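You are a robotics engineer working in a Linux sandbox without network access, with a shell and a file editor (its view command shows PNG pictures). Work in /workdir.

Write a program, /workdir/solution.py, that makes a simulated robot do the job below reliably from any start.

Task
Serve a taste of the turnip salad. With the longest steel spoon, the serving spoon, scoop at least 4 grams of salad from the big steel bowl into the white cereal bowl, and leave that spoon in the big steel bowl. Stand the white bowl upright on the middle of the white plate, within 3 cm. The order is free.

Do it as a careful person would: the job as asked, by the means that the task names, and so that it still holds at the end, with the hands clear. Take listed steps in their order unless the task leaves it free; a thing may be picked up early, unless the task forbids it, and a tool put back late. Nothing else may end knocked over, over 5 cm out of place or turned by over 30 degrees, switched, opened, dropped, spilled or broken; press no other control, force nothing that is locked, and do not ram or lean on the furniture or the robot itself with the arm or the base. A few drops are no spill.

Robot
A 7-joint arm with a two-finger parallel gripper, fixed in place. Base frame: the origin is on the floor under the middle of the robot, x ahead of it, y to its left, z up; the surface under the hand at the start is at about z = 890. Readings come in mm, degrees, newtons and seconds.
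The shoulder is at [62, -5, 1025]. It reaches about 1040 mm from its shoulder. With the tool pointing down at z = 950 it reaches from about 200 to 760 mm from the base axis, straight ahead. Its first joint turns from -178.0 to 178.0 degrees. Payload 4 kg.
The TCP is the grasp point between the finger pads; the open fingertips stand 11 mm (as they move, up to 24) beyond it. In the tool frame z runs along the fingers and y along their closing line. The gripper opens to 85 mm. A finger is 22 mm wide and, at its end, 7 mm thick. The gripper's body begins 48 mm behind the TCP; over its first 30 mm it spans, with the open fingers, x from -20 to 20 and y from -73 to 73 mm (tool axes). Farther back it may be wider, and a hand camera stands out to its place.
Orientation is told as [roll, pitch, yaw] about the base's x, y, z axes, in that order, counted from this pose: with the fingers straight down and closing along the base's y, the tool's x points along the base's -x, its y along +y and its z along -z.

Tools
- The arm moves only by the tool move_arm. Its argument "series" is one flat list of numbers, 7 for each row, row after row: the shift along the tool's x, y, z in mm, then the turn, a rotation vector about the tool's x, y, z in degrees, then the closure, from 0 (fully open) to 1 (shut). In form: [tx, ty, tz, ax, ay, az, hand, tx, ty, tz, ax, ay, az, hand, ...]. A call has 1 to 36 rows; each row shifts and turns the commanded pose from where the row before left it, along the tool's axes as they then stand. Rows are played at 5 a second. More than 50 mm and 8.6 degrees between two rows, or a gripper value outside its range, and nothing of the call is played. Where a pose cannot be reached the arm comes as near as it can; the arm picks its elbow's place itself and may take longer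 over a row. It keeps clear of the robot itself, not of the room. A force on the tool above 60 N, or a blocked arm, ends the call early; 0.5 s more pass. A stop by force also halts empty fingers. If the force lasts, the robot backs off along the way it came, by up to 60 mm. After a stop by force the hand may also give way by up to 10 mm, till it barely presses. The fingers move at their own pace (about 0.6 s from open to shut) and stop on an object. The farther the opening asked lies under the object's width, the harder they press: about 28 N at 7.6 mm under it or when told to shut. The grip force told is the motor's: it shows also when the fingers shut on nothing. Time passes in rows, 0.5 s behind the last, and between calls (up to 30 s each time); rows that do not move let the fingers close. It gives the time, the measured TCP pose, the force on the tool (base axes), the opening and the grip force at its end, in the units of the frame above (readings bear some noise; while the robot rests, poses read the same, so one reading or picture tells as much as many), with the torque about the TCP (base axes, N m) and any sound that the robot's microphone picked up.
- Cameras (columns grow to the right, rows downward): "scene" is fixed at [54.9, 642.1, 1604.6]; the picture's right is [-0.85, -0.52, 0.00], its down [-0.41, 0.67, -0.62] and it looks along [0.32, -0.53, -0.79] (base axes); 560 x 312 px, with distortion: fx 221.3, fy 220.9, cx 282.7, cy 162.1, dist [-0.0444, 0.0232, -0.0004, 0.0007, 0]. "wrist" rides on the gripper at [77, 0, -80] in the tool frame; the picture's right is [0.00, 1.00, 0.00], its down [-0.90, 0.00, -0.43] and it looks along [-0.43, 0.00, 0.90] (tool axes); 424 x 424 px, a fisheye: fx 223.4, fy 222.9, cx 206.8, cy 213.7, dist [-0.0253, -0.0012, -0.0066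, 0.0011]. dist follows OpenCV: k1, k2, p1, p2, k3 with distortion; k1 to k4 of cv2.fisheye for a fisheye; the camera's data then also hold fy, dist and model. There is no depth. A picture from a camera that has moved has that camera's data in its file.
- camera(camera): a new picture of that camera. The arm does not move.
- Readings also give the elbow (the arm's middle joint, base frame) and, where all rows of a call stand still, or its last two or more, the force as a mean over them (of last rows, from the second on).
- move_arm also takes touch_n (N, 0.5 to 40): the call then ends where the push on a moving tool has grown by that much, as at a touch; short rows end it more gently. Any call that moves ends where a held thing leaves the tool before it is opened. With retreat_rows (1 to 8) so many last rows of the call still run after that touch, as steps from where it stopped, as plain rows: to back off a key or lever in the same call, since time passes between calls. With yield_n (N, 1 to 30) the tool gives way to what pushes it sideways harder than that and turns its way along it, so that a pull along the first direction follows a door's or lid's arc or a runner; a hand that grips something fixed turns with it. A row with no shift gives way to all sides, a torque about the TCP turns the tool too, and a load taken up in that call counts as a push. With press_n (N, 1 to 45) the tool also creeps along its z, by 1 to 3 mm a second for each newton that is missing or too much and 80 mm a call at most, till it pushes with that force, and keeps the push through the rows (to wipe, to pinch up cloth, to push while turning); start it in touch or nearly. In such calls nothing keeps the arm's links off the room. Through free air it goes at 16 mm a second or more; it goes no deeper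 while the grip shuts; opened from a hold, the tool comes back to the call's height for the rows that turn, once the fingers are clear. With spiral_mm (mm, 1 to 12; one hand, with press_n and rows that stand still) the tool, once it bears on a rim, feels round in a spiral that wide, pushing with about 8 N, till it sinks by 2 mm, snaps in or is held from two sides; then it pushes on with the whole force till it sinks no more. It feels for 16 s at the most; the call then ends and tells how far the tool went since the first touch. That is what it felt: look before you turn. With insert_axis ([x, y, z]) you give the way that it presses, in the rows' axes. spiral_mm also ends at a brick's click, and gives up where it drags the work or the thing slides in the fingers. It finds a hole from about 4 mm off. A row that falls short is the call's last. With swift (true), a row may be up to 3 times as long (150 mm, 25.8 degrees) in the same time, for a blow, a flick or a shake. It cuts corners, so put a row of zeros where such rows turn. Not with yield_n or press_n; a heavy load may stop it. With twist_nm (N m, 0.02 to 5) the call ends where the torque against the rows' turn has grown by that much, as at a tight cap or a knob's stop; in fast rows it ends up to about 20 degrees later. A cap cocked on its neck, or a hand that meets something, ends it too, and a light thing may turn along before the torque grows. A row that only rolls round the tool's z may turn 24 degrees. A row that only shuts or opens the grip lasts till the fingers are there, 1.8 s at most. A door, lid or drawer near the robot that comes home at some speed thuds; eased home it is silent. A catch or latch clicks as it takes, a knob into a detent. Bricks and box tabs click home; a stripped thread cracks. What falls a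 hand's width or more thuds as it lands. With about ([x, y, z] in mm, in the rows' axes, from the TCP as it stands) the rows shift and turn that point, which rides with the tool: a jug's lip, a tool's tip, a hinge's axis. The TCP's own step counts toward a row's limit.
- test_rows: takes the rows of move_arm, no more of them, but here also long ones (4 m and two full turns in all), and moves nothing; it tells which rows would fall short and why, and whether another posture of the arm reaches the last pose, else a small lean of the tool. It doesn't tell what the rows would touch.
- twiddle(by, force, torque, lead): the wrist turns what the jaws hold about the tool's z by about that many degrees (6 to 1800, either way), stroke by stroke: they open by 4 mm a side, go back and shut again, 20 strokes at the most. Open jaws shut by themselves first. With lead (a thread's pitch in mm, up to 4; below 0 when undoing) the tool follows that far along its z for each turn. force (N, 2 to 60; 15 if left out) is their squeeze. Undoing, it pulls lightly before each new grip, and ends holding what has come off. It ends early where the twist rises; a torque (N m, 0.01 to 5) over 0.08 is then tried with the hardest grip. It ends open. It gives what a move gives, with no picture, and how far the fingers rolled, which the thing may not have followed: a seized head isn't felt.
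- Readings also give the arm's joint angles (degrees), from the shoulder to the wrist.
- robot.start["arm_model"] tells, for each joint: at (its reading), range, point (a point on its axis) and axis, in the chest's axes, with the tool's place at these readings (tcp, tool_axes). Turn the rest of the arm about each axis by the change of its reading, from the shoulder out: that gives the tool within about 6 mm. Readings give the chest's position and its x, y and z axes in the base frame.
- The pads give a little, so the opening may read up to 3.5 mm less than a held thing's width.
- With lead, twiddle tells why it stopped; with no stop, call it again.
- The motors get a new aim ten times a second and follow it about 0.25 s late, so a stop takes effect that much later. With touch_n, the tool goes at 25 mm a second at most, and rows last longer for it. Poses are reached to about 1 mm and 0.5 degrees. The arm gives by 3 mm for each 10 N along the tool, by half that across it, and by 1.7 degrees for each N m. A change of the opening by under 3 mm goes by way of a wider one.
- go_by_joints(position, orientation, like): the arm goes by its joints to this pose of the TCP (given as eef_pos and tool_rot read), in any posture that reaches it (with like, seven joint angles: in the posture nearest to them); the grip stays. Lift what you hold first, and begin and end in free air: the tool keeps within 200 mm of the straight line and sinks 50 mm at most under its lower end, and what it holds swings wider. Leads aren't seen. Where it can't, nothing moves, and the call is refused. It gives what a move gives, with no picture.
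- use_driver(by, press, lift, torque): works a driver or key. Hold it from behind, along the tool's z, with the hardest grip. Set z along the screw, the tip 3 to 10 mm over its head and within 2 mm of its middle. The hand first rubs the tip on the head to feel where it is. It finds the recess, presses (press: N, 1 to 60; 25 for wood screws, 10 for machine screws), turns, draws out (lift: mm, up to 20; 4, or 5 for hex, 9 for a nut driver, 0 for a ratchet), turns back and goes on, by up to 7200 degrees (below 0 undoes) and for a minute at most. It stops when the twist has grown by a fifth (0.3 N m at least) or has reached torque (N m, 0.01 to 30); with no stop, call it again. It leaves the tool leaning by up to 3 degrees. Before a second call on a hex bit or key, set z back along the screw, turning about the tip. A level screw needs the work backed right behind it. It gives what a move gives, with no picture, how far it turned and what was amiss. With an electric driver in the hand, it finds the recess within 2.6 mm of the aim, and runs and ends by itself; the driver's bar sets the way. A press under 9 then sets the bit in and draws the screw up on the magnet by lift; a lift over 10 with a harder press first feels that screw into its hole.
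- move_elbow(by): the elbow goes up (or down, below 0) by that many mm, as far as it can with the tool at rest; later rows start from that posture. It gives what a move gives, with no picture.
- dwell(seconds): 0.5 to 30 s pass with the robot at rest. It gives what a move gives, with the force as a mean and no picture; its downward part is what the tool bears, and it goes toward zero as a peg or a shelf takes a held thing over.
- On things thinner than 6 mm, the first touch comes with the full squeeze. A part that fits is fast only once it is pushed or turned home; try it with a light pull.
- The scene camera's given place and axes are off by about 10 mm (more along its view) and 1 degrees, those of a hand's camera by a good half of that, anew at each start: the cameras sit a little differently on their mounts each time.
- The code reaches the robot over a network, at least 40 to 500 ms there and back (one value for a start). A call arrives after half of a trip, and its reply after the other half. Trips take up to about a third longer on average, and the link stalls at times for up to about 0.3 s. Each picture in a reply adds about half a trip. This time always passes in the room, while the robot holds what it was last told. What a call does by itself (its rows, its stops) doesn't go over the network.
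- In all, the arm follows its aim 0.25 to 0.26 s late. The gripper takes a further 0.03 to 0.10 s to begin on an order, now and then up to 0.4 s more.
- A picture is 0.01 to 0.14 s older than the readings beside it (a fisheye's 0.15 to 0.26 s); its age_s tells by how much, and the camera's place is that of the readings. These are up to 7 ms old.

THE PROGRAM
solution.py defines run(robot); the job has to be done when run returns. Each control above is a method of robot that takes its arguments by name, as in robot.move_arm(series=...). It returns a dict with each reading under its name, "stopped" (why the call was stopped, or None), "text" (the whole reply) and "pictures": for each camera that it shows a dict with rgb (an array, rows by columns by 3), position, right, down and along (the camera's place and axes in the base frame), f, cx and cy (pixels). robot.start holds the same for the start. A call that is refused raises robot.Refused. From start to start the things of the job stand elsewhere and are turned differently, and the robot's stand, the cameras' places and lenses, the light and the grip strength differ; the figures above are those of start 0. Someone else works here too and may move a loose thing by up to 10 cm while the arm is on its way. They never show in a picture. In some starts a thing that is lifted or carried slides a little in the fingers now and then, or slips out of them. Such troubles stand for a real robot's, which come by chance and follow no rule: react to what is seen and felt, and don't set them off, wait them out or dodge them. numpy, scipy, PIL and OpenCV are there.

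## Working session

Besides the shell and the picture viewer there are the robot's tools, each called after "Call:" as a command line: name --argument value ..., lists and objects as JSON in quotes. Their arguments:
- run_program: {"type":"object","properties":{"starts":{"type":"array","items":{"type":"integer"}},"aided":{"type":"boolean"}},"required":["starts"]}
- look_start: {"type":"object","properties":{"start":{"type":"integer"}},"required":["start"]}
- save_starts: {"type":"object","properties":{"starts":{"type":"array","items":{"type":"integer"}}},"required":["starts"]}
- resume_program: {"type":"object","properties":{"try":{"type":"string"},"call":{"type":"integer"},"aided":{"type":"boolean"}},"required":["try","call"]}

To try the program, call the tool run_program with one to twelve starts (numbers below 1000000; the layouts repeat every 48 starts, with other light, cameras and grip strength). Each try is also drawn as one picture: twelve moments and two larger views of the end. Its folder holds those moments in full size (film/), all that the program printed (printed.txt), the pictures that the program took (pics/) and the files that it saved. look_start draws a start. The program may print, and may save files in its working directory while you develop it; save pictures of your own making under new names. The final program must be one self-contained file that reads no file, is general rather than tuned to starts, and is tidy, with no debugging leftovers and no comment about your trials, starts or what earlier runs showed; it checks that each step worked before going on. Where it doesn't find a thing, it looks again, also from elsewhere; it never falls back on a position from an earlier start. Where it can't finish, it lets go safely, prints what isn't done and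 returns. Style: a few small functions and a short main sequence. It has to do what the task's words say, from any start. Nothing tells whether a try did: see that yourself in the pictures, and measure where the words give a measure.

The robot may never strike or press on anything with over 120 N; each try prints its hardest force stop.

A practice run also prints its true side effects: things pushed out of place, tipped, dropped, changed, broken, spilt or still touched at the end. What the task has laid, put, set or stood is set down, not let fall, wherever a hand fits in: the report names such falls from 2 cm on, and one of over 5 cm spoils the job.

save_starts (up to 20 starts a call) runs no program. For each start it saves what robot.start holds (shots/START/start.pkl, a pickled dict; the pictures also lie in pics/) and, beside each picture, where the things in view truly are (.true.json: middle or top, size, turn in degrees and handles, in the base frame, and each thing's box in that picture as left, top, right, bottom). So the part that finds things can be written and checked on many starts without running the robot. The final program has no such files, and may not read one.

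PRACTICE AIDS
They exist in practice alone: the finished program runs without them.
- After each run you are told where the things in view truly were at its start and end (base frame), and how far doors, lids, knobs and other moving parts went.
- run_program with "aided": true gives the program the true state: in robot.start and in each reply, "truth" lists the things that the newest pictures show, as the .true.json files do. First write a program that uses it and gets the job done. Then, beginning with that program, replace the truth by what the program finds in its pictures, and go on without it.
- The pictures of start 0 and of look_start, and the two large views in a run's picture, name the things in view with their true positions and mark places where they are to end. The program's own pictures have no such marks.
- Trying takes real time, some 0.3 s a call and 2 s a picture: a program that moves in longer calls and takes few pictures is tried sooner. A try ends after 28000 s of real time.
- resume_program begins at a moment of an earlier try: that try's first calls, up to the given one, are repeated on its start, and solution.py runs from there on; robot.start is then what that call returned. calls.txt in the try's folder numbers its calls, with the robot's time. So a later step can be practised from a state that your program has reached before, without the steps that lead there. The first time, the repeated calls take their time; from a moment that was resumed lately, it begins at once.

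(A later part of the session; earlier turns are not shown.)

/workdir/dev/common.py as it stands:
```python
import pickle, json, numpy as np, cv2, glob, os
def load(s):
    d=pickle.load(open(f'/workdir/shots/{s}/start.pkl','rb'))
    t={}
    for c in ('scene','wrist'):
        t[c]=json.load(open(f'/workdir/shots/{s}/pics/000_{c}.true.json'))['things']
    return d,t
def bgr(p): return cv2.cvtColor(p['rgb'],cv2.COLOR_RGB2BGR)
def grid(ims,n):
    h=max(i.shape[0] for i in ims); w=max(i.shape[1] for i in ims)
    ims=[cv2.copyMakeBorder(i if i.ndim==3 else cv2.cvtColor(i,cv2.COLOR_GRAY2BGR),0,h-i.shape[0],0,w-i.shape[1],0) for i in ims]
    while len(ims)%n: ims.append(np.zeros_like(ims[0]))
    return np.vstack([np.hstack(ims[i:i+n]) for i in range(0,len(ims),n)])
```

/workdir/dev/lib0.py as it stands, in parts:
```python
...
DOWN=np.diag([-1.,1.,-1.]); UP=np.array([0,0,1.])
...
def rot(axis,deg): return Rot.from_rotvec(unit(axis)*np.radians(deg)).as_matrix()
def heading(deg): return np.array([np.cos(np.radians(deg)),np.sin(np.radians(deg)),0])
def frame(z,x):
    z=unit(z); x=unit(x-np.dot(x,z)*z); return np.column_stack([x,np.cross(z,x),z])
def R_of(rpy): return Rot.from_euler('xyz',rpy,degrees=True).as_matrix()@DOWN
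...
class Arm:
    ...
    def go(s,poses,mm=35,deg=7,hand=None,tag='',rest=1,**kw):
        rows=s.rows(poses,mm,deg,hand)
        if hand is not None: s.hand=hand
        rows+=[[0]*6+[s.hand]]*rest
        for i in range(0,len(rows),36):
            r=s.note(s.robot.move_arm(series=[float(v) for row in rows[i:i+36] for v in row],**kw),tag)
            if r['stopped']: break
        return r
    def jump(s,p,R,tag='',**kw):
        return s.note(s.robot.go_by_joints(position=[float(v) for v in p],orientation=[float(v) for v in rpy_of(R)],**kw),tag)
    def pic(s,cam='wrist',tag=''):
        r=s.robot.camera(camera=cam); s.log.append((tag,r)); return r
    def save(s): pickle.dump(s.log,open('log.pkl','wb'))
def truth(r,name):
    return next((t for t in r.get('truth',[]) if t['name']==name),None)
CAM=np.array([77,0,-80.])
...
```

```bash
cd /workdir/dev; cat >> lib0.py <<'E'
def vp(t,d,az,el,flip=False):
    aa=heading(az)*np.cos(np.radians(el))-UP*np.sin(np.radians(el))
    up=heading(az)*np.sin(np.radians(el))+UP*np.cos(np.radians(el))
    R=frame(aa,up if flip else -up)@rot([0,1,0],25.4)
    return t-d*aa-R@CAM,R
E
cat > e1.py <<'E'
def run(robot):
    a=Arm(robot)
    try:
        sp=truth(robot.start,'serving spoon'); c=np.array(sp['centre'])
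        big=np.array(truth(robot.start,'steel salad bowl')['centre']); wb=np.array(truth(robot.start,'cereal bowl')['centre'])
        a.go([vp(c,300,8,50)],tag='spoon1',rest=2); a.pic()
        a.go([vp(c,200,8,55)],tag='spoon2',rest=2); a.pic()
        a.go([vp(c,200,8,20)],tag='spoon3',rest=2); a.pic()
        a.go([(a.p+UP*100-heading(30)*100,a.R)])
        a.go([(np.array([400,250,1200.]),DOWN)])
        a.go([vp(big+UP*30,210,0,90)],tag='big',rest=2); a.pic()
        a.go([vp(big+UP*30,210,0,60)],tag='big2',rest=2); a.pic()
        a.go([(a.p+UP*50,a.R)])
        a.go([vp(wb,230,20,90)],tag='white',rest=2); a.pic()
        a.go([(a.p+UP*100,a.R)])
        a.go([(np.array([400,250,1200.]),DOWN)])
        # spoon with camera on the far side
        R=rot(UP,170)@DOWN
        a.jump(np.array([400,250,1200.]),R,tag='flip')
        a.go([vp(c,220,8,90,True)],tag='spoon4',rest=2); a.pic()
        a.go([vp(c,300,8,75,True)],tag='spoon5',rest=2); a.pic()
        a.go([vp(c,400,30,70,True)],tag='spoon6',rest=2); a.pic()
    finally: a.save()
E
cat lib0.py e1.py > ../solution.py
cat >> common.py <<'E'
def lastrun(s=None):
    return sorted(glob.glob('/workdir/runs/*_start%s'%('*' if s is None else s)))[-1]
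def runlog(d): return pickle.load(open(d+'/log.pkl','rb'))
def runpics(d,cam='wrist'): return [r['pictures'][cam] for t,r in runlog(d) if cam in r.get('pictures',{})]
E
```

```text
(no output)
```

Call:
run_program --starts '[23]' --aided true

```text
start 23: the program ran to its end; ended at 47 s after 24 calls; force stops 0; side effects: none; picture: runs/005_start23/film.png
truly, at the start (base frame, mm): serving spoon middle [670.0, 430.0, 901.0], turned 98.0 degrees; steel salad bowl middle [368.0, 28.0, 953.0], turned 90.0 degrees; cereal bowl middle [266.0, 288.0, 924.0], turned 102.0 degrees; side plate middle [290.0, 540.0, 900.0], turned 90.0 degrees; small glass prep bowl middle [453.0, 420.0, 913.0], turned 90.0 degrees
truly, at the end (base frame, mm): serving spoon middle [670.0, 430.0, 901.0], turned 98.0 degrees; steel salad bowl middle [368.0, 28.0, 953.0], turned 90.0 degrees; cereal bowl middle [266.0, 288.0, 924.0], turned 102.0 degrees; side plate middle [290.0, 540.0, 900.0], turned 90.0 degrees; small glass prep bowl middle [549.0, 311.0, 913.0], turned 170.0 degrees; small glass prep bowl middle [453.0, 420.0, 913.0], turned 90.0 degrees; small glass prep bowl middle [464.0, 523.0, 913.0], turned 130.0 degrees; measuring tablespoon middle [532.0, 213.0, 900.0], turned 38.0 degrees; measuring teaspoon middle [659.0, 198.0, 897.0], turned 15.0 degrees; sponge middle [810.0, 340.0, 906.0]; black spatula middle [628.0, 108.0, 896.0], turned 6.0 degrees
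spoon1 t 3.7 [572.8, 414.6, 1073.8] [-0.1, -14.7, 8.2] F [0.4, 0.0, -0.1] M [-0.01, -0.01, 0.03] op 85.2 0.0 q [45.3, 41.9, 7.2, 41.7, 3.1, 84.3, 147.7]  []
spoon2 t 6.2 [646.0, 428.4, 996.1] [0.0, -9.6, 7.9] F [-0.4, 0.2, -0.6] M [0.0, -0.02, 0.01] op 85.2 0.0 q [38.2, 66.7, 4.4, 2.6, 0.6, 102.3, 151.3]  []
spoon3 t 9.6 [594.5, 420.0, 968.1] [0.3, -44.3, 7.7] F [-0.2, 0.6, -0.9] M [-0.03, -0.01, 0.0] op 85.2 0.0 q [67.8, 37.3, 28.4, 89.5, 27.6, 24.2, 116.0]  []
 t 12.0 [505.2, 370.0, 1066.9] [0.4, -44.3, 7.7] F [0.0, 0.2, 0.2] M [0.0, -0.02, 0.0] op 85.2 0.0 q [80.8, 19.1, 34.0, 99.1, 32.6, 35.2, 114.3]  []
 t 14.5 [401.2, 250.7, 1198.2] [-0.2, -0.3, 0.0] F [-0.2, -0.2, -0.3] M [0.0, 0.0, 0.0] op 85.2 0.1 q [53.0, 16.7, 26.2, 59.8, -7.2, 104.9, 150.3]  []
big t 17.3 [402.6, 30.3, 1090.2] [0.1, 25.3, 0.2] F [0.5, -0.4, 0.0] M [0.02, 0.02, -0.03] op 85.2 0.0 q [1.3, 23.1, -3.4, 74.6, -0.8, 107.5, 175.4]  []
big2 t 19.9 [345.9, 25.1, 1091.6] [0.2, -4.4, -0.2] F [0.5, -0.9, -0.8] M [-0.02, 0.02, -0.02] op 85.2 0.0 q [0.0, -6.5, -4.3, 104.3, -0.4, 77.8, 175.6]  []
 t 21.6 [346.3, 26.3, 1141.0] [0.2, -4.4, -0.2] F [0.6, 0.5, -0.5] M [-0.02, 0.02, 0.0] op 85.2 0.2 q [0.4, -6.8, -4.0, 95.5, -0.3, 86.9, 175.4]  []
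white t 24.6 [298.2, 297.4, 1048.3] [-0.2, 25.5, 20.0] F [0.8, 0.9, -0.4] M [0.01, 0.0, 0.02] op 85.2 0.1 q [28.8, 29.7, -24.6, 74.9, -1.4, 99.7, 147.3]  []
 t 26.5 [298.5, 298.7, 1147.2] [-0.2, 25.4, 20.0] F [-0.7, -0.2, -0.4] M [0.0, -0.01, -0.01] op 85.2 0.1 q [31.1, 28.3, -23.6, 58.3, -3.2, 116.8, 144.9]  []
 t 28.5 [401.1, 252.2, 1201.8] [0.1, 0.1, -0.1] F [1.1, -0.2, 0.1] M [-0.02, 0.02, -0.02] op 85.2 0.0 q [25.2, 17.8, -18.0, 57.3, 5.5, 105.7, 139.0]  []
flip t 38.5 [399.8, 249.9, 1200.1] [0.0, 0.1, 170.0] F [0.3, -0.4, 0.0] M [0.01, 0.0, 0.0] op 85.2 0.0 q [50.2, 16.4, 22.0, 59.5, -6.2, 105.1, -40.7]  []
spoon4 t 41.6 [637.1, 423.8, 1013.3] [-0.2, 25.1, -172.3] F [-0.7, 0.6, 0.6] M [0.01, 0.01, 0.0] op 85.2 0.2 q [49.7, 44.1, 18.5, 53.2, -0.4, 62.2, -30.7]  []
spoon5 t 43.8 [587.0, 419.7, 1080.3] [-0.1, 40.5, -171.7] F [-0.4, -0.2, -0.1] M [0.0, -0.02, -0.02] op 85.2 0.0 q [67.3, 30.6, 30.0, 75.6, 11.7, 44.2, -43.0]  []
spoon6 t 46.1 [551.4, 364.8, 1171.1] [0.7, 45.5, -149.8] F [0.2, -0.6, -0.6] M [0.01, 0.0, -0.01] op 85.2 0.0 q [55.1, 11.4, 18.3, 88.0, 5.3, 36.2, -11.7]  []
```

```bash
cd /workdir/dev; python3 -c "
from common import *
d=lastrun(); print(open(d+'/printed.txt').read())
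cv2.imwrite('out/a.png',grid([cv2.resize(bgr(p),None,fx=1.3,fy=1.3,interpolation=cv2.INTER_CUBIC) for p in runpics(d)],3))
"
```

```text
spoon1 t 3.7 [572.8, 414.6, 1073.8] [-0.1, -14.7, 8.2] F [0.4, 0.0, -0.1] M [-0.01, -0.01, 0.03] op 85.2 0.0 q [45.3, 41.9, 7.2, 41.7, 3.1, 84.3, 147.7]  []
spoon2 t 6.2 [646.0, 428.4, 996.1] [0.0, -9.6, 7.9] F [-0.4, 0.2, -0.6] M [0.0, -0.02, 0.01] op 85.2 0.0 q [38.2, 66.7, 4.4, 2.6, 0.6, 102.3, 151.3]  []
spoon3 t 9.6 [594.5, 420.0, 968.1] [0.3, -44.3, 7.7] F [-0.2, 0.6, -0.9] M [-0.03, -0.01, 0.0] op 85.2 0.0 q [67.8, 37.3, 28.4, 89.5, 27.6, 24.2, 116.0]  []
 t 12.0 [505.2, 370.0, 1066.9] [0.4, -44.3, 7.7] F [0.0, 0.2, 0.2] M [0.0, -0.02, 0.0] op 85.2 0.0 q [80.8, 19.1, 34.0, 99.1, 32.6, 35.2, 114.3]  []
 t 14.5 [401.2, 250.7, 1198.2] [-0.2, -0.3, 0.0] F [-0.2, -0.2, -0.3] M [0.0, 0.0, 0.0] op 85.2 0.1 q [53.0, 16.7, 26.2, 59.8, -7.2, 104.9, 150.3]  []
big t 17.3 [402.6, 30.3, 1090.2] [0.1, 25.3, 0.2] F [0.5, -0.4, 0.0] M [0.02, 0.02, -0.03] op 85.2 0.0 q [1.3, 23.1, -3.4, 74.6, -0.8, 107.5, 175.4]  []
big2 t 19.9 [345.9, 25.1, 1091.6] [0.2, -4.4, -0.2] F [0.5, -0.9, -0.8] M [-0.02, 0.02, -0.02] op 85.2 0.0 q [0.0, -6.5, -4.3, 104.3, -0.4, 77.8, 175.6]  []
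 t 21.6 [346.3, 26.3, 1141.0] [0.2, -4.4, -0.2] F [0.6, 0.5, -0.5] M [-0.02, 0.02, 0.0] op 85.2 0.2 q [0.4, -6.8, -4.0, 95.5, -0.3, 86.9, 175.4]  []
white t 24.6 [298.2, 297.4, 1048.3] [-0.2, 25.5, 20.0] F [0.8, 0.9, -0.4] M [0.01, 0.0, 0.02] op 85.2 0.1 q [28.8, 29.7, -24.6, 74.9, -1.4, 99.7, 147.3]  []
 t 26.5 [298.5, 298.7, 1147.2] [-0.2, 25.4, 20.0] F [-0.7, -0.2, -0.4] M [0.0, -0.01, -0.01] op 85.2 0.1 q [31.1, 28.3, -23.6, 58.3, -3.2, 116.8, 144.9]  []
 t 28.5 [401.1, 252.2, 1201.8] [0.1, 0.1, -0.1] F [1.1, -0.2, 0.1] M [-0.02, 0.02, -0.02] op 85.2 0.0 q [25.2, 17.8, -18.0, 57.3, 5.5, 105.7, 139.0]  []
flip t 38.5 [399.8, 249.9, 1200.1] [0.0, 0.1, 170.0] F [0.3, -0.4, 0.0] M [0.01, 0.0, 0.0] op 85.2 0.0 q [50.2, 16.4, 22.0, 59.5, -6.2, 105.1, -40.7]  []
spoon4 t 41.6 [637.1, 423.8, 1013.3] [-0.2, 25.1, -172.3] F [-0.7, 0.6, 0.6] M [0.01, 0.01, 0.0] op 85.2 0.2 q [49.7, 44.1, 18.5, 53.2, -0.4, 62.2, -30.7]  []
spoon5 t 43.8 [587.0, 419.7, 1080.3] [-0.1, 40.5, -171.7] F [-0.4, -0.2, -0.1] M [0.0, -0.02, -0.02] op 85.2 0.0 q [67.3, 30.6, 30.0, 75.6, 11.7, 44.2, -43.0]  []
spoon6 t 46.1 [551.4, 364.8, 1171.1] [0.7, 45.5, -149.8] F [0.2, -0.6, -0.6] M [0.01, 0.0, -0.01] op 85.2 0.0 q [55.1, 11.4, 18.3, 88.0, 5.3, 36.2, -11.7]  []
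```

View /workdir/dev/out/a.png

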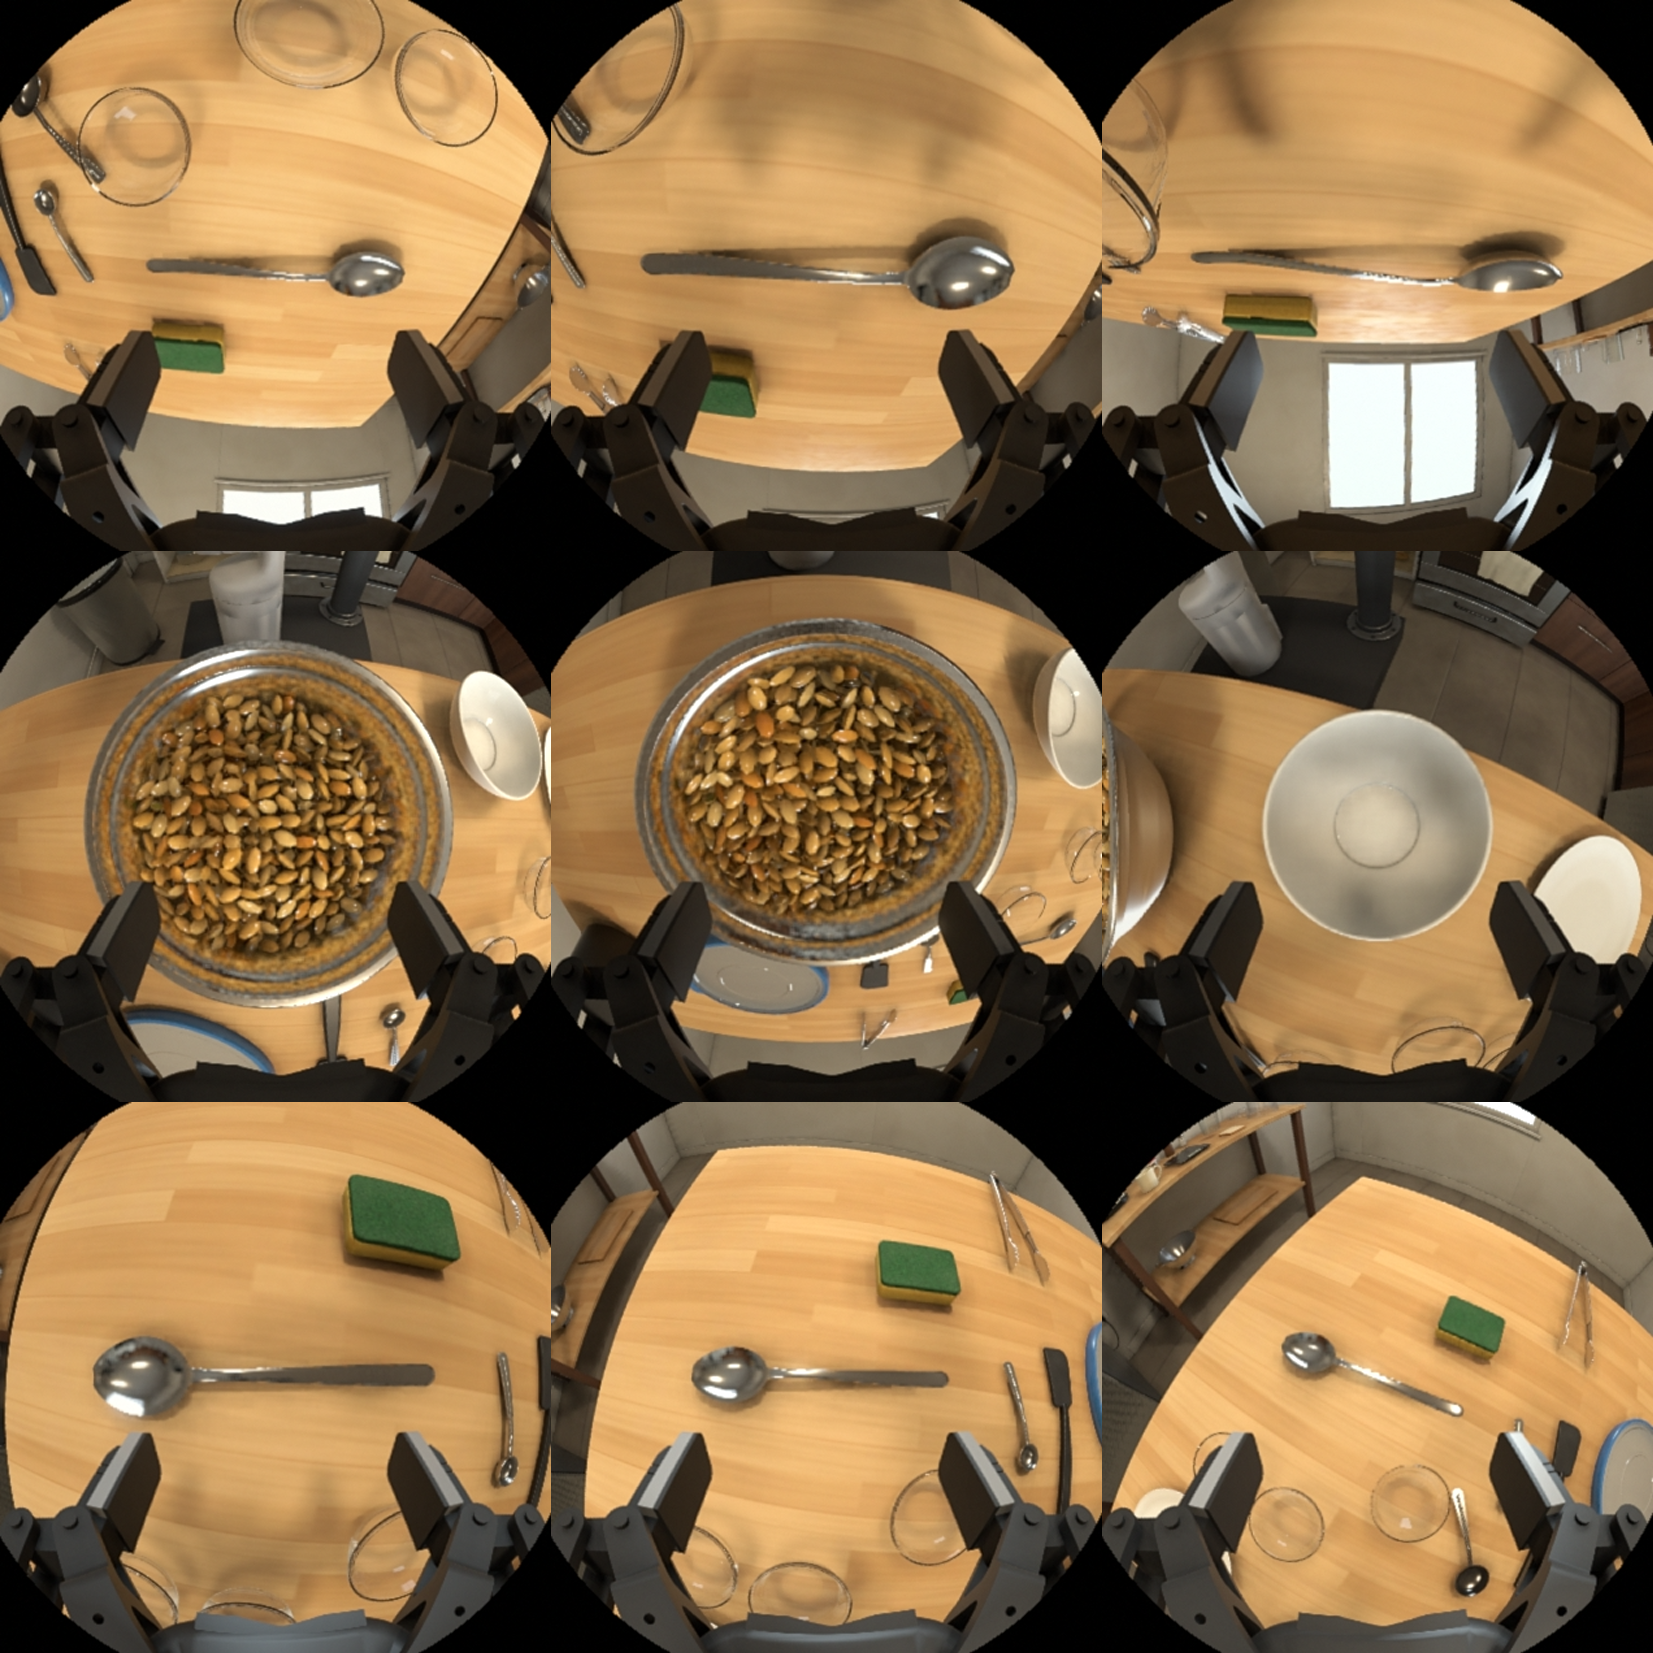

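```bash
cd /workdir/dev; cat >> common.py <<'E'
def project(pic,P):
    d=np.asarray(P,float)-pic['position']
    x,y,z=d@pic['right'],d@pic['down'],d@pic['along']
    k=pic['dist']
    if pic['model']=='fisheye':
        r=np.hypot(x,y)+1e-9; t=np.arctan2(r,z); t2=t*t
        s=t*(1+t2*(k[0]+t2*(k[1]+t2*(k[2]+t2*k[3]))))/r
        u,v=x*s,y*s
    else:
        x,y=x/z,y/z; r2=x*x+y*y; s=1+r2*(k[0]+r2*(k[1]+r2*k[4]))
        u=x*s+2*k[2]*x*y+k[3]*(r2+2*x*x); v=y*s+k[2]*(r2+2*y*y)+2*k[3]*x*y
    return np.stack([pic['cx']+pic['f']*u,pic['cy']+pic['fy']*v],-1)
def plane(pic,o,a,b,ur,vr,res):
    U,V=np.meshgrid(np.arange(*ur,res),np.arange(*vr,res))
    P=o+U[...,None]*a+V[...,None]*b
    uv=project(pic,P).astype(np.float32)
    return cv2.remap(bgr(pic),uv[...,0],uv[...,1],cv2.INTER_CUBIC)
E
python3 -c "
from common import *
from lib0 import *
d=lastrun(); P=runpics(d)
L=runlog(d)
for (t0,r0),(t,r) in zip(L,L[1:]):
    if r.get('pictures'):
        p=r['pictures']['wrist']; R=R_of(r0['tool_rot'])
        print(t0,np.round(R.T@(p['position']-r0['eef_pos']),1),np.round(R.T@p['along'],3),np.round(R.T@p['right'],3),p['age_s'])
c=np.array([670,430,890.]); a=heading(98); b=heading(8)
ims=[]
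for i,kind in ((2,'s'),(6,'t'),(1,'t'),(7,'t')):
    if kind=='s': im=plane(P[i],c,a,-UP,(-150,150),(-40,20),.2)
    else: im=plane(P[i],c+UP*14,a,b,(-150,150),(-36,36),.2)
    for u in range(-150,150,10): cv2.line(im,(int((u+150)*5),0),(int((u+150)*5),im.shape[0] if u%50==0 else 12),(255,0,0),1)
    o=40 if kind=='s' else 36
    for v in range(-30,40,10): cv2.line(im,(0,(v+o)*5),(1500,(v+o)*5),(255,0,0) if v else (0,0,255),1)
    ims.append(im)
cv2.imwrite('out/a.png',np.vstack(ims))
# salad height by stereo
big=np.array([368,28,0.])
for z in range(940,1010,4):
    A=[cv2.cvtColor(plane(P[i],big+UP*z,heading(0),heading(90),(-50,50),(-50,50),1),cv2.COLOR_BGR2GRAY).astype(float) for i in (3,4)]
    print(z,round(np.corrcoef(A[0].ravel(),A[1].ravel())[0,1],2),end='; ')
"
```

```text
spoon1 [ 76.6  -0.  -78.7] [-0.431 -0.     0.903] [-0.002  1.    -0.001] 0.174
spoon2 [ 76.7   0.1 -79.5] [-0.431  0.     0.902] [-0.001  1.    -0.001] 0.174
spoon3 [ 77.5  -0.3 -79.4] [-0.43  -0.     0.903] [-0.001  1.    -0.   ] 0.156
big [ 76.4   0.2 -79.2] [-0.431  0.002  0.902] [-0.001  1.    -0.002] 0.171
big2 [ 77.1   0.2 -79. ] [-0.431  0.001  0.902] [-0.001  1.    -0.001] 0.161
white [ 76.5  -0.2 -79.2] [-0.431  0.001  0.902] [-0.     1.    -0.001] 0.173
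spoon4 [ 76.9   0.3 -79.5] [-0.428 -0.002  0.904] [-0.001  1.     0.001] 0.175
spoon5 [ 77.   -0.3 -78.9] [-0.43  -0.001  0.903] [-0.001  1.     0.001] 0.176
spoon6 [ 76.   -0.1 -78.9] [-0.429  0.     0.903] [-0.001  1.    -0.001] 0.174
940 0.07; 944 0.17; 948 0.34; 952 0.53; 956 0.62; 960 0.55; 964 0.4; 968 0.24; 972 0.16; 976 0.16; 980 0.16; 984 0.11; 988 0.03; 992 0.02; 996 0.05; 1000 0.06; 1004 0.07; 1008 0.05; 
```

View /workdir/dev/out/a.png

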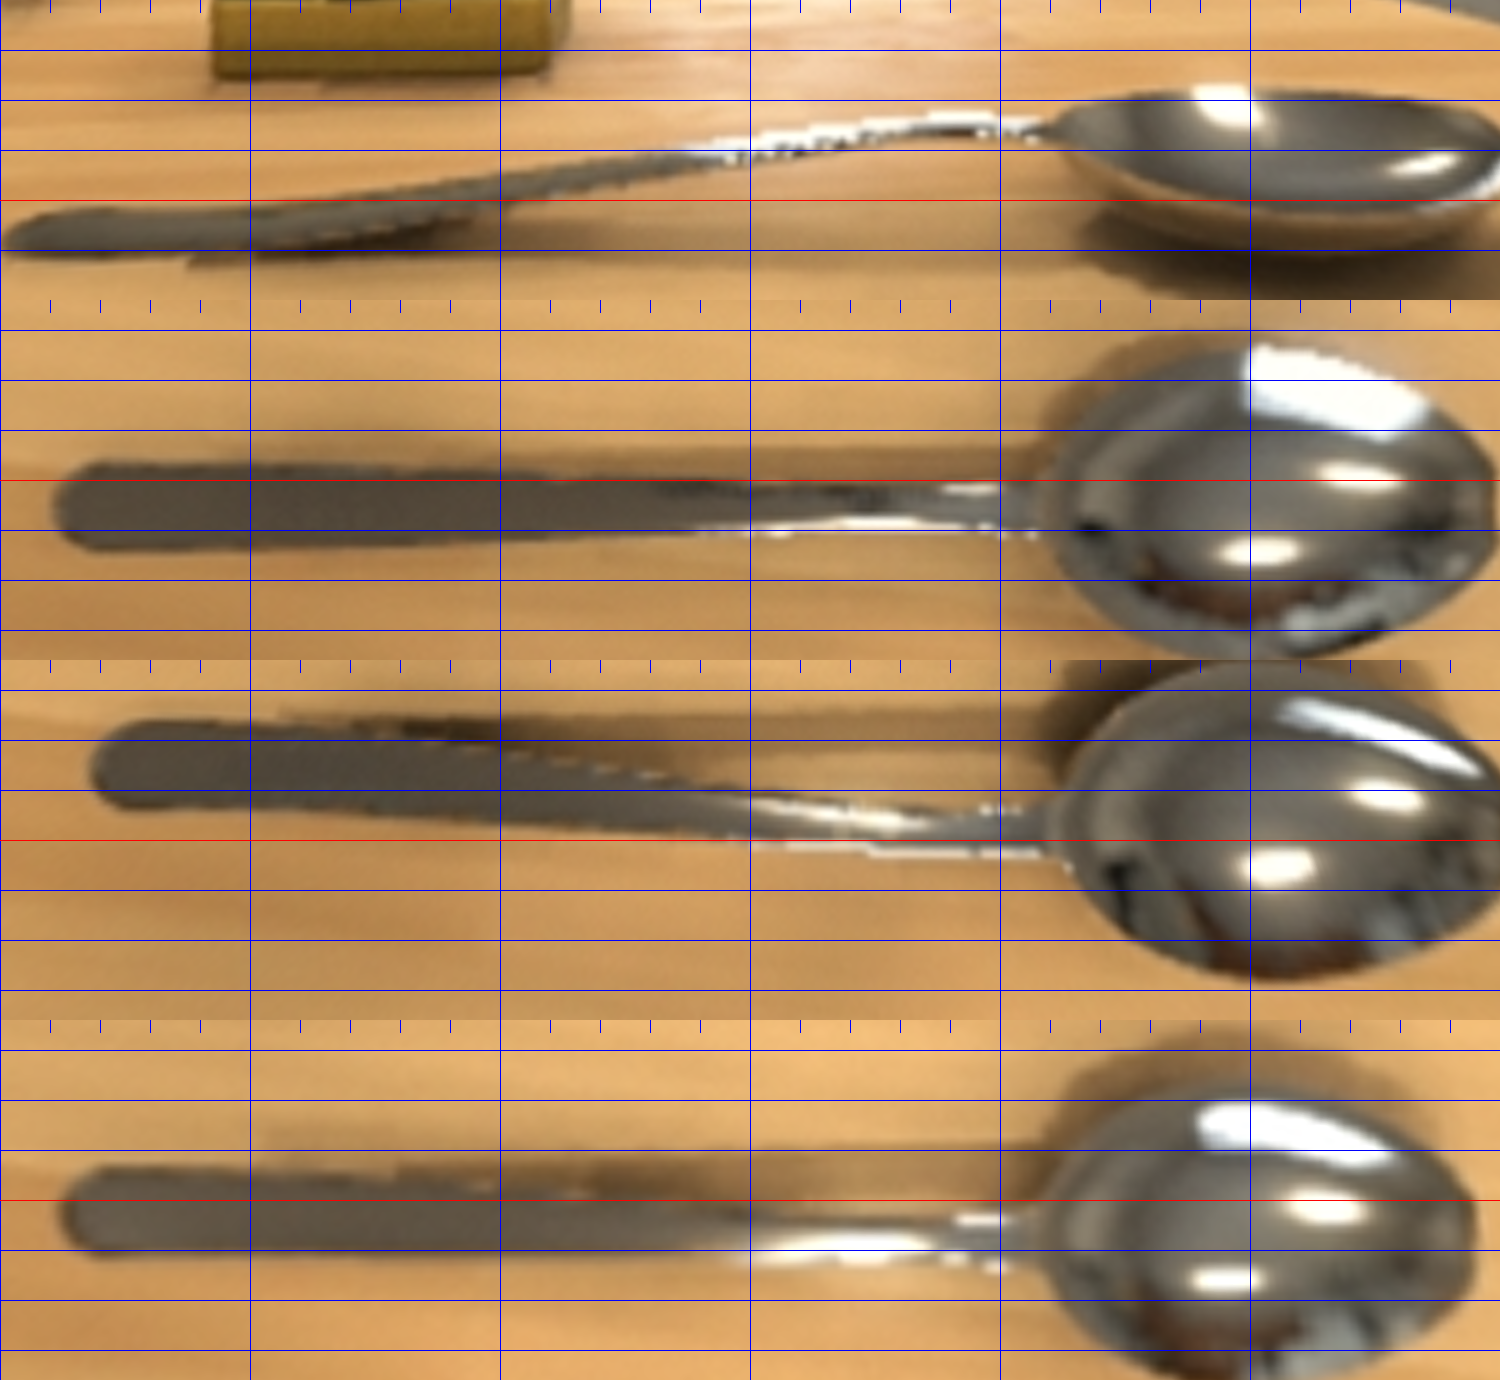

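```bash
cd /workdir/dev; cat > lib0.py <<'E'
import numpy as np, cv2, pickle
from scipy.spatial.transform import Rotation as Rot
DOWN=np.diag([-1.,1.,-1.]); UP=np.array([0,0,1.]); SH=np.array([62,-5,1025.])
def unit(v): v=np.asarray(v,float); return v/np.linalg.norm(v)
def rot(axis,deg): return Rot.from_rotvec(unit(axis)*np.radians(deg)).as_matrix()
def heading(deg): return np.array([np.cos(np.radians(deg)),np.sin(np.radians(deg)),0])
def azimuth(v): return np.degrees(np.arctan2(v[1],v[0]))
def frame(z,x):
    z=unit(z); x=unit(x-np.dot(x,z)*z); return np.column_stack([x,np.cross(z,x),z])
def R_of(rpy): return Rot.from_euler('xyz',rpy,degrees=True).as_matrix()@DOWN
def rpy_of(R): return Rot.from_matrix(R@DOWN).as_euler('xyz',degrees=True)
def tool(az,lean,roll=0):
    "camera toward az; fingers lean toward az by lean"
    return rot(UP,az)@rot([1,0,0],roll)@rot([0,1,0],-lean)@np.diag([1.,-1,-1])
def closure(w): return 1-w/85.
class Arm:
    def __init__(s,robot):
        s.robot=robot; s.last=robot.start; s.hand=0. if robot.start['gripper_force']<5 else 1.; s.log=[('start',robot.start)]; s.sync()
    def sync(s): s.p,s.R=s.mp,s.mR
    @property
    def mp(s): return np.array(s.last['eef_pos'],float)
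    @property
    def mR(s): return R_of(s.last['tool_rot'])
    def note(s,r,tag=''):
        s.last=r; s.log.append((tag,r))
        std={'stopped','text','time_s','eef_pos','tool_rot','force','moment','opening','gripper_force','joint angles','elbow','chest position','chest axes','truth','pictures',"joints allow a turn about the tool's z of",'mean force'}
        print(tag,'t',r['time_s'],r['eef_pos'],'err',np.round(s.mp-s.p,1),round(np.degrees(Rot.from_matrix(s.R.T@s.mR).magnitude()),1),'F',r.get('mean force',r['force']),'op',r['opening'],r['gripper_force'],'q',[round(q) for q in r['joint angles']],r['stopped'] or '',{k:v for k,v in r.items() if k not in std} or '')
        return r
    def rows(s,poses,mm=35,deg=7,hand=None):
        p,R=s.p,s.R; out=[]
        hand=s.hand if hand is None else hand
        for p1,R1 in poses:
            w=Rot.from_matrix(R.T@R1).as_rotvec()
            n=max(1,int(np.ceil(max(np.linalg.norm(p1-p)/mm,np.degrees(np.linalg.norm(w))/deg))))
            d=(p1-p)/n
            for i in range(n):
                out.append([*(R.T@d),*np.degrees(w/n),hand]); R=R@Rot.from_rotvec(w/n).as_matrix()
            p=p1
        return out
    def go(s,poses,mm=35,deg=7,hand=None,tag='',rest=0,**kw):
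        rows=s.rows(poses,mm,deg,hand)
        if hand is not None: s.hand=hand
        rows+=[[0]*6+[s.hand]]*rest
        for i in range(0,len(rows),36):
            for row in rows[i:i+36]:
                s.p=s.p+s.R@row[:3]; s.R=s.R@Rot.from_rotvec(np.radians(row[3:6])).as_matrix()
            r=s.note(s.robot.move_arm(series=[float(v) for row in rows[i:i+36] for v in row],**kw),tag)
            if r['stopped'] or any(k.startswith('out of reach') for k in r) or np.linalg.norm(s.p-s.mp)>6: s.sync(); break
        return r
    def shift(s,d,**kw): return s.go([(s.p+d,s.R)],**kw)
    def grip(s,h,tag='grip'): return s.go([],hand=h,rest=3,tag=tag)
    def jump(s,p,R,tag='',**kw):
        s.p,s.R=p,R
        r=s.note(s.robot.go_by_joints(position=[float(v) for v in p],orientation=[float(v) for v in rpy_of(R)],**kw),tag); return r
    def pic(s,cam='wrist',tag=''):
        r=s.robot.camera(camera=cam); s.log.append((tag,r)); 
        t=truth(r,'serving spoon')
        if t: print('   spoon',t['centre'],t['yaw'],t['tilt'],t['foot_top_z'])
        return r
    def save(s): pickle.dump(s.log,open('log.pkl','wb'))
def truth(r,name):
    return next((t for t in r.get('truth',[]) if t['name']==name),None)
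CAM=np.array([77,0,-80.])
def vp(t,d,az,el):
    R=tool(az,90-el+25.4); aa=heading(az)*np.cos(np.radians(el))-UP*np.sin(np.radians(el))
    return t-d*aa-R@CAM,R
def srot(az,pitch): return rot(UP,az)@rot([0,1,0],pitch)
E
cat > e2.py <<'E'
HEAD=np.array([94,0,10.]); TIP=np.array([134,0,15.])
def run(robot):
    a=Arm(robot)
    try:
        sp=truth(robot.start,'serving spoon'); c=np.array(sp['centre']); c[2]=890; yaw=sp['yaw']
        big=np.array(truth(robot.start,'steel salad bowl')['centre']); wb=np.array(truth(robot.start,'cereal bowl')['centre']); pl=np.array(truth(robot.start,'side plate')['centre'])
        big[2]=wb[2]=pl[2]=890
        a.jump(np.array([420,300,1150.]),tool(40,25),like=[40,10,0,80,0,65,0],tag='home')
        lean=35; R=tool(yaw,lean)
        g=c+heading(yaw)*-10+UP*(11*np.sin(np.radians(lean)))-22.5*R[:,2]
        a.go([(g+UP*70,R)],hand=closure(36),tag='over'); a.pic()
        a.go([(g+UP*10,R)],tag='down')
        a.go([(g-UP*8,R)],mm=2,touch_n=3,tag='touch')
        a.go([],rest=3,tag='rest')
        a.shift(UP*3,tag='up',rest=2)
        a.grip(1); a.pic()
        Rs=srot(yaw,0); Rt=Rs.T@a.mR; pt=Rs.T@(a.mp-c)
        print('tool in spoon',pt)
        def at(point,pos,az,pitch):
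            S=srot(az,pitch); return pos+S@(pt-point),S@Rt
        a.shift(UP*40,mm=15,tag='lift'); a.pic()
        a.shift(UP*130,tag='lift2')
        az=azimuth(big-SH)-80; d=heading(az)
        a.go([at(HEAD,big+UP*170,az,0)],tag='carry'); a.pic(); a.pic('scene')
        for k in range(2):
            a.go([at(TIP,big-d*25+UP*100,az,55)],tag='pre'); a.pic()
            a.go([at(TIP,big-d*5+UP*50,az,52)],mm=8,tag='dig',rest=3); a.pic()
            a.go([at(TIP,big+d*35+UP*42,az,38),at(TIP,big+d*70+UP*55,az,26)],mm=6,deg=3,tag='push',rest=3); a.pic()
            a.go([at(TIP,big+d*75+UP*95,az,12),at(TIP,big+d*60+UP*150,az,-4)],mm=8,deg=3,tag='raise',rest=3); a.pic()
            az2=azimuth(wb-SH)-80; d2=heading(az2)
            a.go([at(HEAD,wb+UP*150,az2,-4)],mm=20,deg=4,tag='carry'); a.pic()
            a.go([at(HEAD,wb+UP*90,az2,0),at(TIP,wb+d2*20+UP*45,az2,30),at(TIP,wb+UP*30,az2,70)],mm=10,deg=4,tag='pour',rest=3); a.pic()
            a.go([at(HEAD,wb+UP*165,az2,20)],tag='out'); a.pic()
            a.go([at(HEAD,big+UP*165,az,20)],tag='back'); a.pic()
        a.go([at(HEAD,big+d*35+UP*100,az,24)],tag='lay0')
        a.go([at(HEAD,big+d*35+UP*55,az,24)],mm=3,touch_n=1.5,tag='lay'); a.pic()
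        a.grip(closure(36)); a.pic()
        a.shift(UP*100,tag='up'); a.pic(); a.pic('scene')
        # bowl
        out=unit(wb-big); tilt=20
        z=-UP*np.cos(np.radians(tilt))-out*np.sin(np.radians(tilt))
        x=np.cross(out,UP); x=x if x@(wb-SH)>0 else -x
        R=frame(z,x); rim=wb+out*73+UP*68
        a.go([(rim-R[:,2]*100,R)],tag='overbowl'); a.pic()
        a.go([(rim+R[:,2]*3,R)],mm=10,touch_n=4,tag='in'); a.pic()
        a.grip(1); a.pic()
        a.shift(UP*30,mm=8,tag='lift',rest=10); r=a.pic(); print(truth(r,'cereal bowl'))
        a.shift(pl-wb,mm=20,tag='carry'); r=a.pic(); print(truth(r,'cereal bowl'))
        a.shift(-UP*35,mm=3,touch_n=4,tag='set'); r=a.pic(); print(truth(r,'cereal bowl'))
        a.grip(closure(36))
        a.shift(-R[:,2]*60,tag='off')
        a.go([vp(pl,200,azimuth(pl-SH),90)],hand=0); r=a.pic(); print(truth(r,'cereal bowl'))
    finally: a.save()
E
cat lib0.py e2.py > ../solution.py
cat > show.py <<'E'
from common import *
import sys
d=lastrun() if len(sys.argv)<2 or sys.argv[1]=='-' else glob.glob('/workdir/runs/%03d_*'%int(sys.argv[1]))[0]
L=runlog(d); ims=[]; tag=''
for t,r in L[1:]:
    if t: tag=t
    for c,p in r.get('pictures',{}).items():
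        im=cv2.resize(bgr(p),(330,int(330*p['rgb'].shape[0]/p['rgb'].shape[1])),interpolation=cv2.INTER_AREA); cv2.putText(im,'%d %s'%(len(ims),tag),(3,16),0,0.55,(0,255,255),2); ims.append(im)
if len(sys.argv)>2: ims=eval('ims[%s]'%sys.argv[2])
cv2.imwrite('out/a.png',grid(ims,5)); print(d,len(ims))
E
```

```text
(no output)
```

Call:
run_program --starts '[34]' --aided true

```text
start 34: the program ran to its end; ended at 71 s after 71 calls; force stops 0; side effects: serving spoon was dropped, not set down; picture: runs/006_start34/film.png
truly, at the start (base frame, mm): serving spoon middle [670.0, 380.0, 901.0], turned 98.0 degrees; steel salad bowl middle [368.0, -22.0, 953.0], turned 90.0 degrees; cereal bowl middle [279.0, 208.0, 924.0], turned -5.0 degrees; side plate middle [290.0, 490.0, 900.0], turned 90.0 degrees; measuring tablespoon middle [532.0, 163.0, 900.0], turned 38.0 degrees; small glass prep bowl middle [549.0, 261.0, 913.0], turned 170.0 degrees; small glass prep bowl middle [453.0, 370.0, 913.0], turned 90.0 degrees; black spatula middle [628.0, 57.0, 896.0], turned 6.0 degrees; measuring teaspoon middle [659.0, 148.0, 897.0], turned 15.0 degrees
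truly, at the end (base frame, mm): serving spoon middle [212.0, 111.0, 896.0], turned -24.0 degrees; steel salad bowl middle [376.0, -40.0, 953.0], turned 89.0 degrees; cereal bowl middle [279.0, 209.0, 924.0], turned -4.0 degrees; side plate middle [290.0, 490.0, 900.0], turned 90.0 degrees; small glass prep bowl middle [453.0, 370.0, 913.0], turned 90.0 degrees; measuring tablespoon middle [532.0, 163.0, 900.0], turned 38.0 degrees; small glass prep bowl middle [549.0, 261.0, 913.0], turned 170.0 degrees; small glass prep bowl middle [464.0, 473.0, 913.0], turned 130.0 degrees; measuring teaspoon middle [659.0, 148.0, 897.0], turned 15.0 degrees; black spatula middle [628.0, 57.0, 896.0], turned 6.0 degrees
arm can': 'row 1 (row 1: joint 6, 7 at its end (1 is at the shoulder); short by 7.0 mm and 5.0 degrees)'}
   spoon [212.0, 111.0, 896.0] -24.0 9 [873.0, 918.0]
grip t 61.6 [276.1, 151.4, 1043.0] err [0. 0. 0.] 0.0 F [-0.15, -0.05, -0.17] op 0.0 20.9 q [-2, 53, -119, 110, 45, 117, 175]  
   spoon [212.0, 111.0, 896.0] -24.0 9 [873.0, 918.0]
lift t 62.5 [276.2, 151.6, 1045.2] err [  0.1   0.2 -27.8] 0.0 F [0.5, -0.1, 0.6] op 0.0 20.9 q [-2, 53, -119, 110, 45, 118, 175]  {'out of reach, approached as far as the arm can': 'row 1 (row 1: joint 6, 7 at its end (1 is at the shoulder); short by 6.0 mm and 0.0 degrees)'}
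   spoon [212.0, 111.0, 896.0] -24.0 9 [873.0, 918.0]
{'name': 'cereal bowl', 'centre': [279.0, 209.0, 924.0], 'size': [150.0, 148.0, 68.0], 'yaw': -4.0, 'tilt': 0, 'foot_top_z': [890.0, 958.0]}
carry t 64.1 [275.9, 226.8, 1044.2] err [ -11.3 -206.8   -1. ] 0.6 F [-0.3, 0.3, 0.3] op 0.0 21.1 q [11, 52, -110, 101, 50, 117, 175]  {'out of reach, approached as far as the arm can': 'row 5 (row 5: joint 6, 7 at its end (1 is at the shoulder); short by 19.0 mm and 0.0 degrees)'}
   spoon [212.0, 111.0, 896.0] -24.0 9 [873.0, 918.0]
{'name': 'cereal bowl', 'centre': [279.0, 209.0, 924.0], 'size': [150.0, 148.0, 68.0], 'yaw': -4.0, 'tilt': 0, 'foot_top_z': [890.0, 958.0]}
set t 67.2 [276.1, 226.5, 1009.7] err [ 0.2 -0.3  0.5] 0.0 F [0.0, 0.2, 0.4] op 0.0 21.1 q [11, 55, -108, 106, 52, 114, 173]  
   spoon [212.0, 111.0, 896.0] -24.0 9 [873.0, 918.0]
{'name': 'cereal bowl', 'centre': [279.0, 209.0, 924.0], 'size': [150.0, 148.0, 68.0], 'yaw': -4.0, 'tilt': 0, 'foot_top_z': [890.0, 958.0]}
grip t 68.6 [276.1, 226.5, 1009.8] err [ 0.2 -0.3  0.6] 0.0 F [-0.17, -0.24, -0.02] op 35.9 0.1 q [11, 55, -108, 106, 52, 114, 173]  
off t 69.6 [270.2, 240.5, 1050.8] err [  1.7  -5.4 -14.8] 0.0 F [-0.1, 0.0, 0.1] op 35.9 0.1 q [13, 52, -108, 98, 50, 118, 175]  {'out of reach, approached as far as the arm can': 'row 2 (row 2: joint 6, 7 at its end (1 is at the shoulder); short by 16.0 mm and 0.0 degrees)'}
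 t 70.8 [269.0, 241.3, 1050.0] err [  -6.3 -216.7   65.3] 127.7 F [-0.2, 0.2, 0.1] op 85.3 0.1 q [13, 52, -109, 99, 50, 117, 176]  {'out of reach, approached as far as the arm can': 'row 1 (row 1: joint 6, 7 at its end (1 is at the shoulder); short by 10.0 mm and 6.0 degrees)'}
   spoon [212.0, 111.0, 896.0] -24.0 9 [873.0, 918.0]
{'name': 'cereal bowl', 'centre': [279.0, 209.0, 924.0], 'size': [150.0, 148.0, 68.0], 'yaw': -4.0, 'tilt': 0, 'foot_top_z': [890.0, 958.0]}
```

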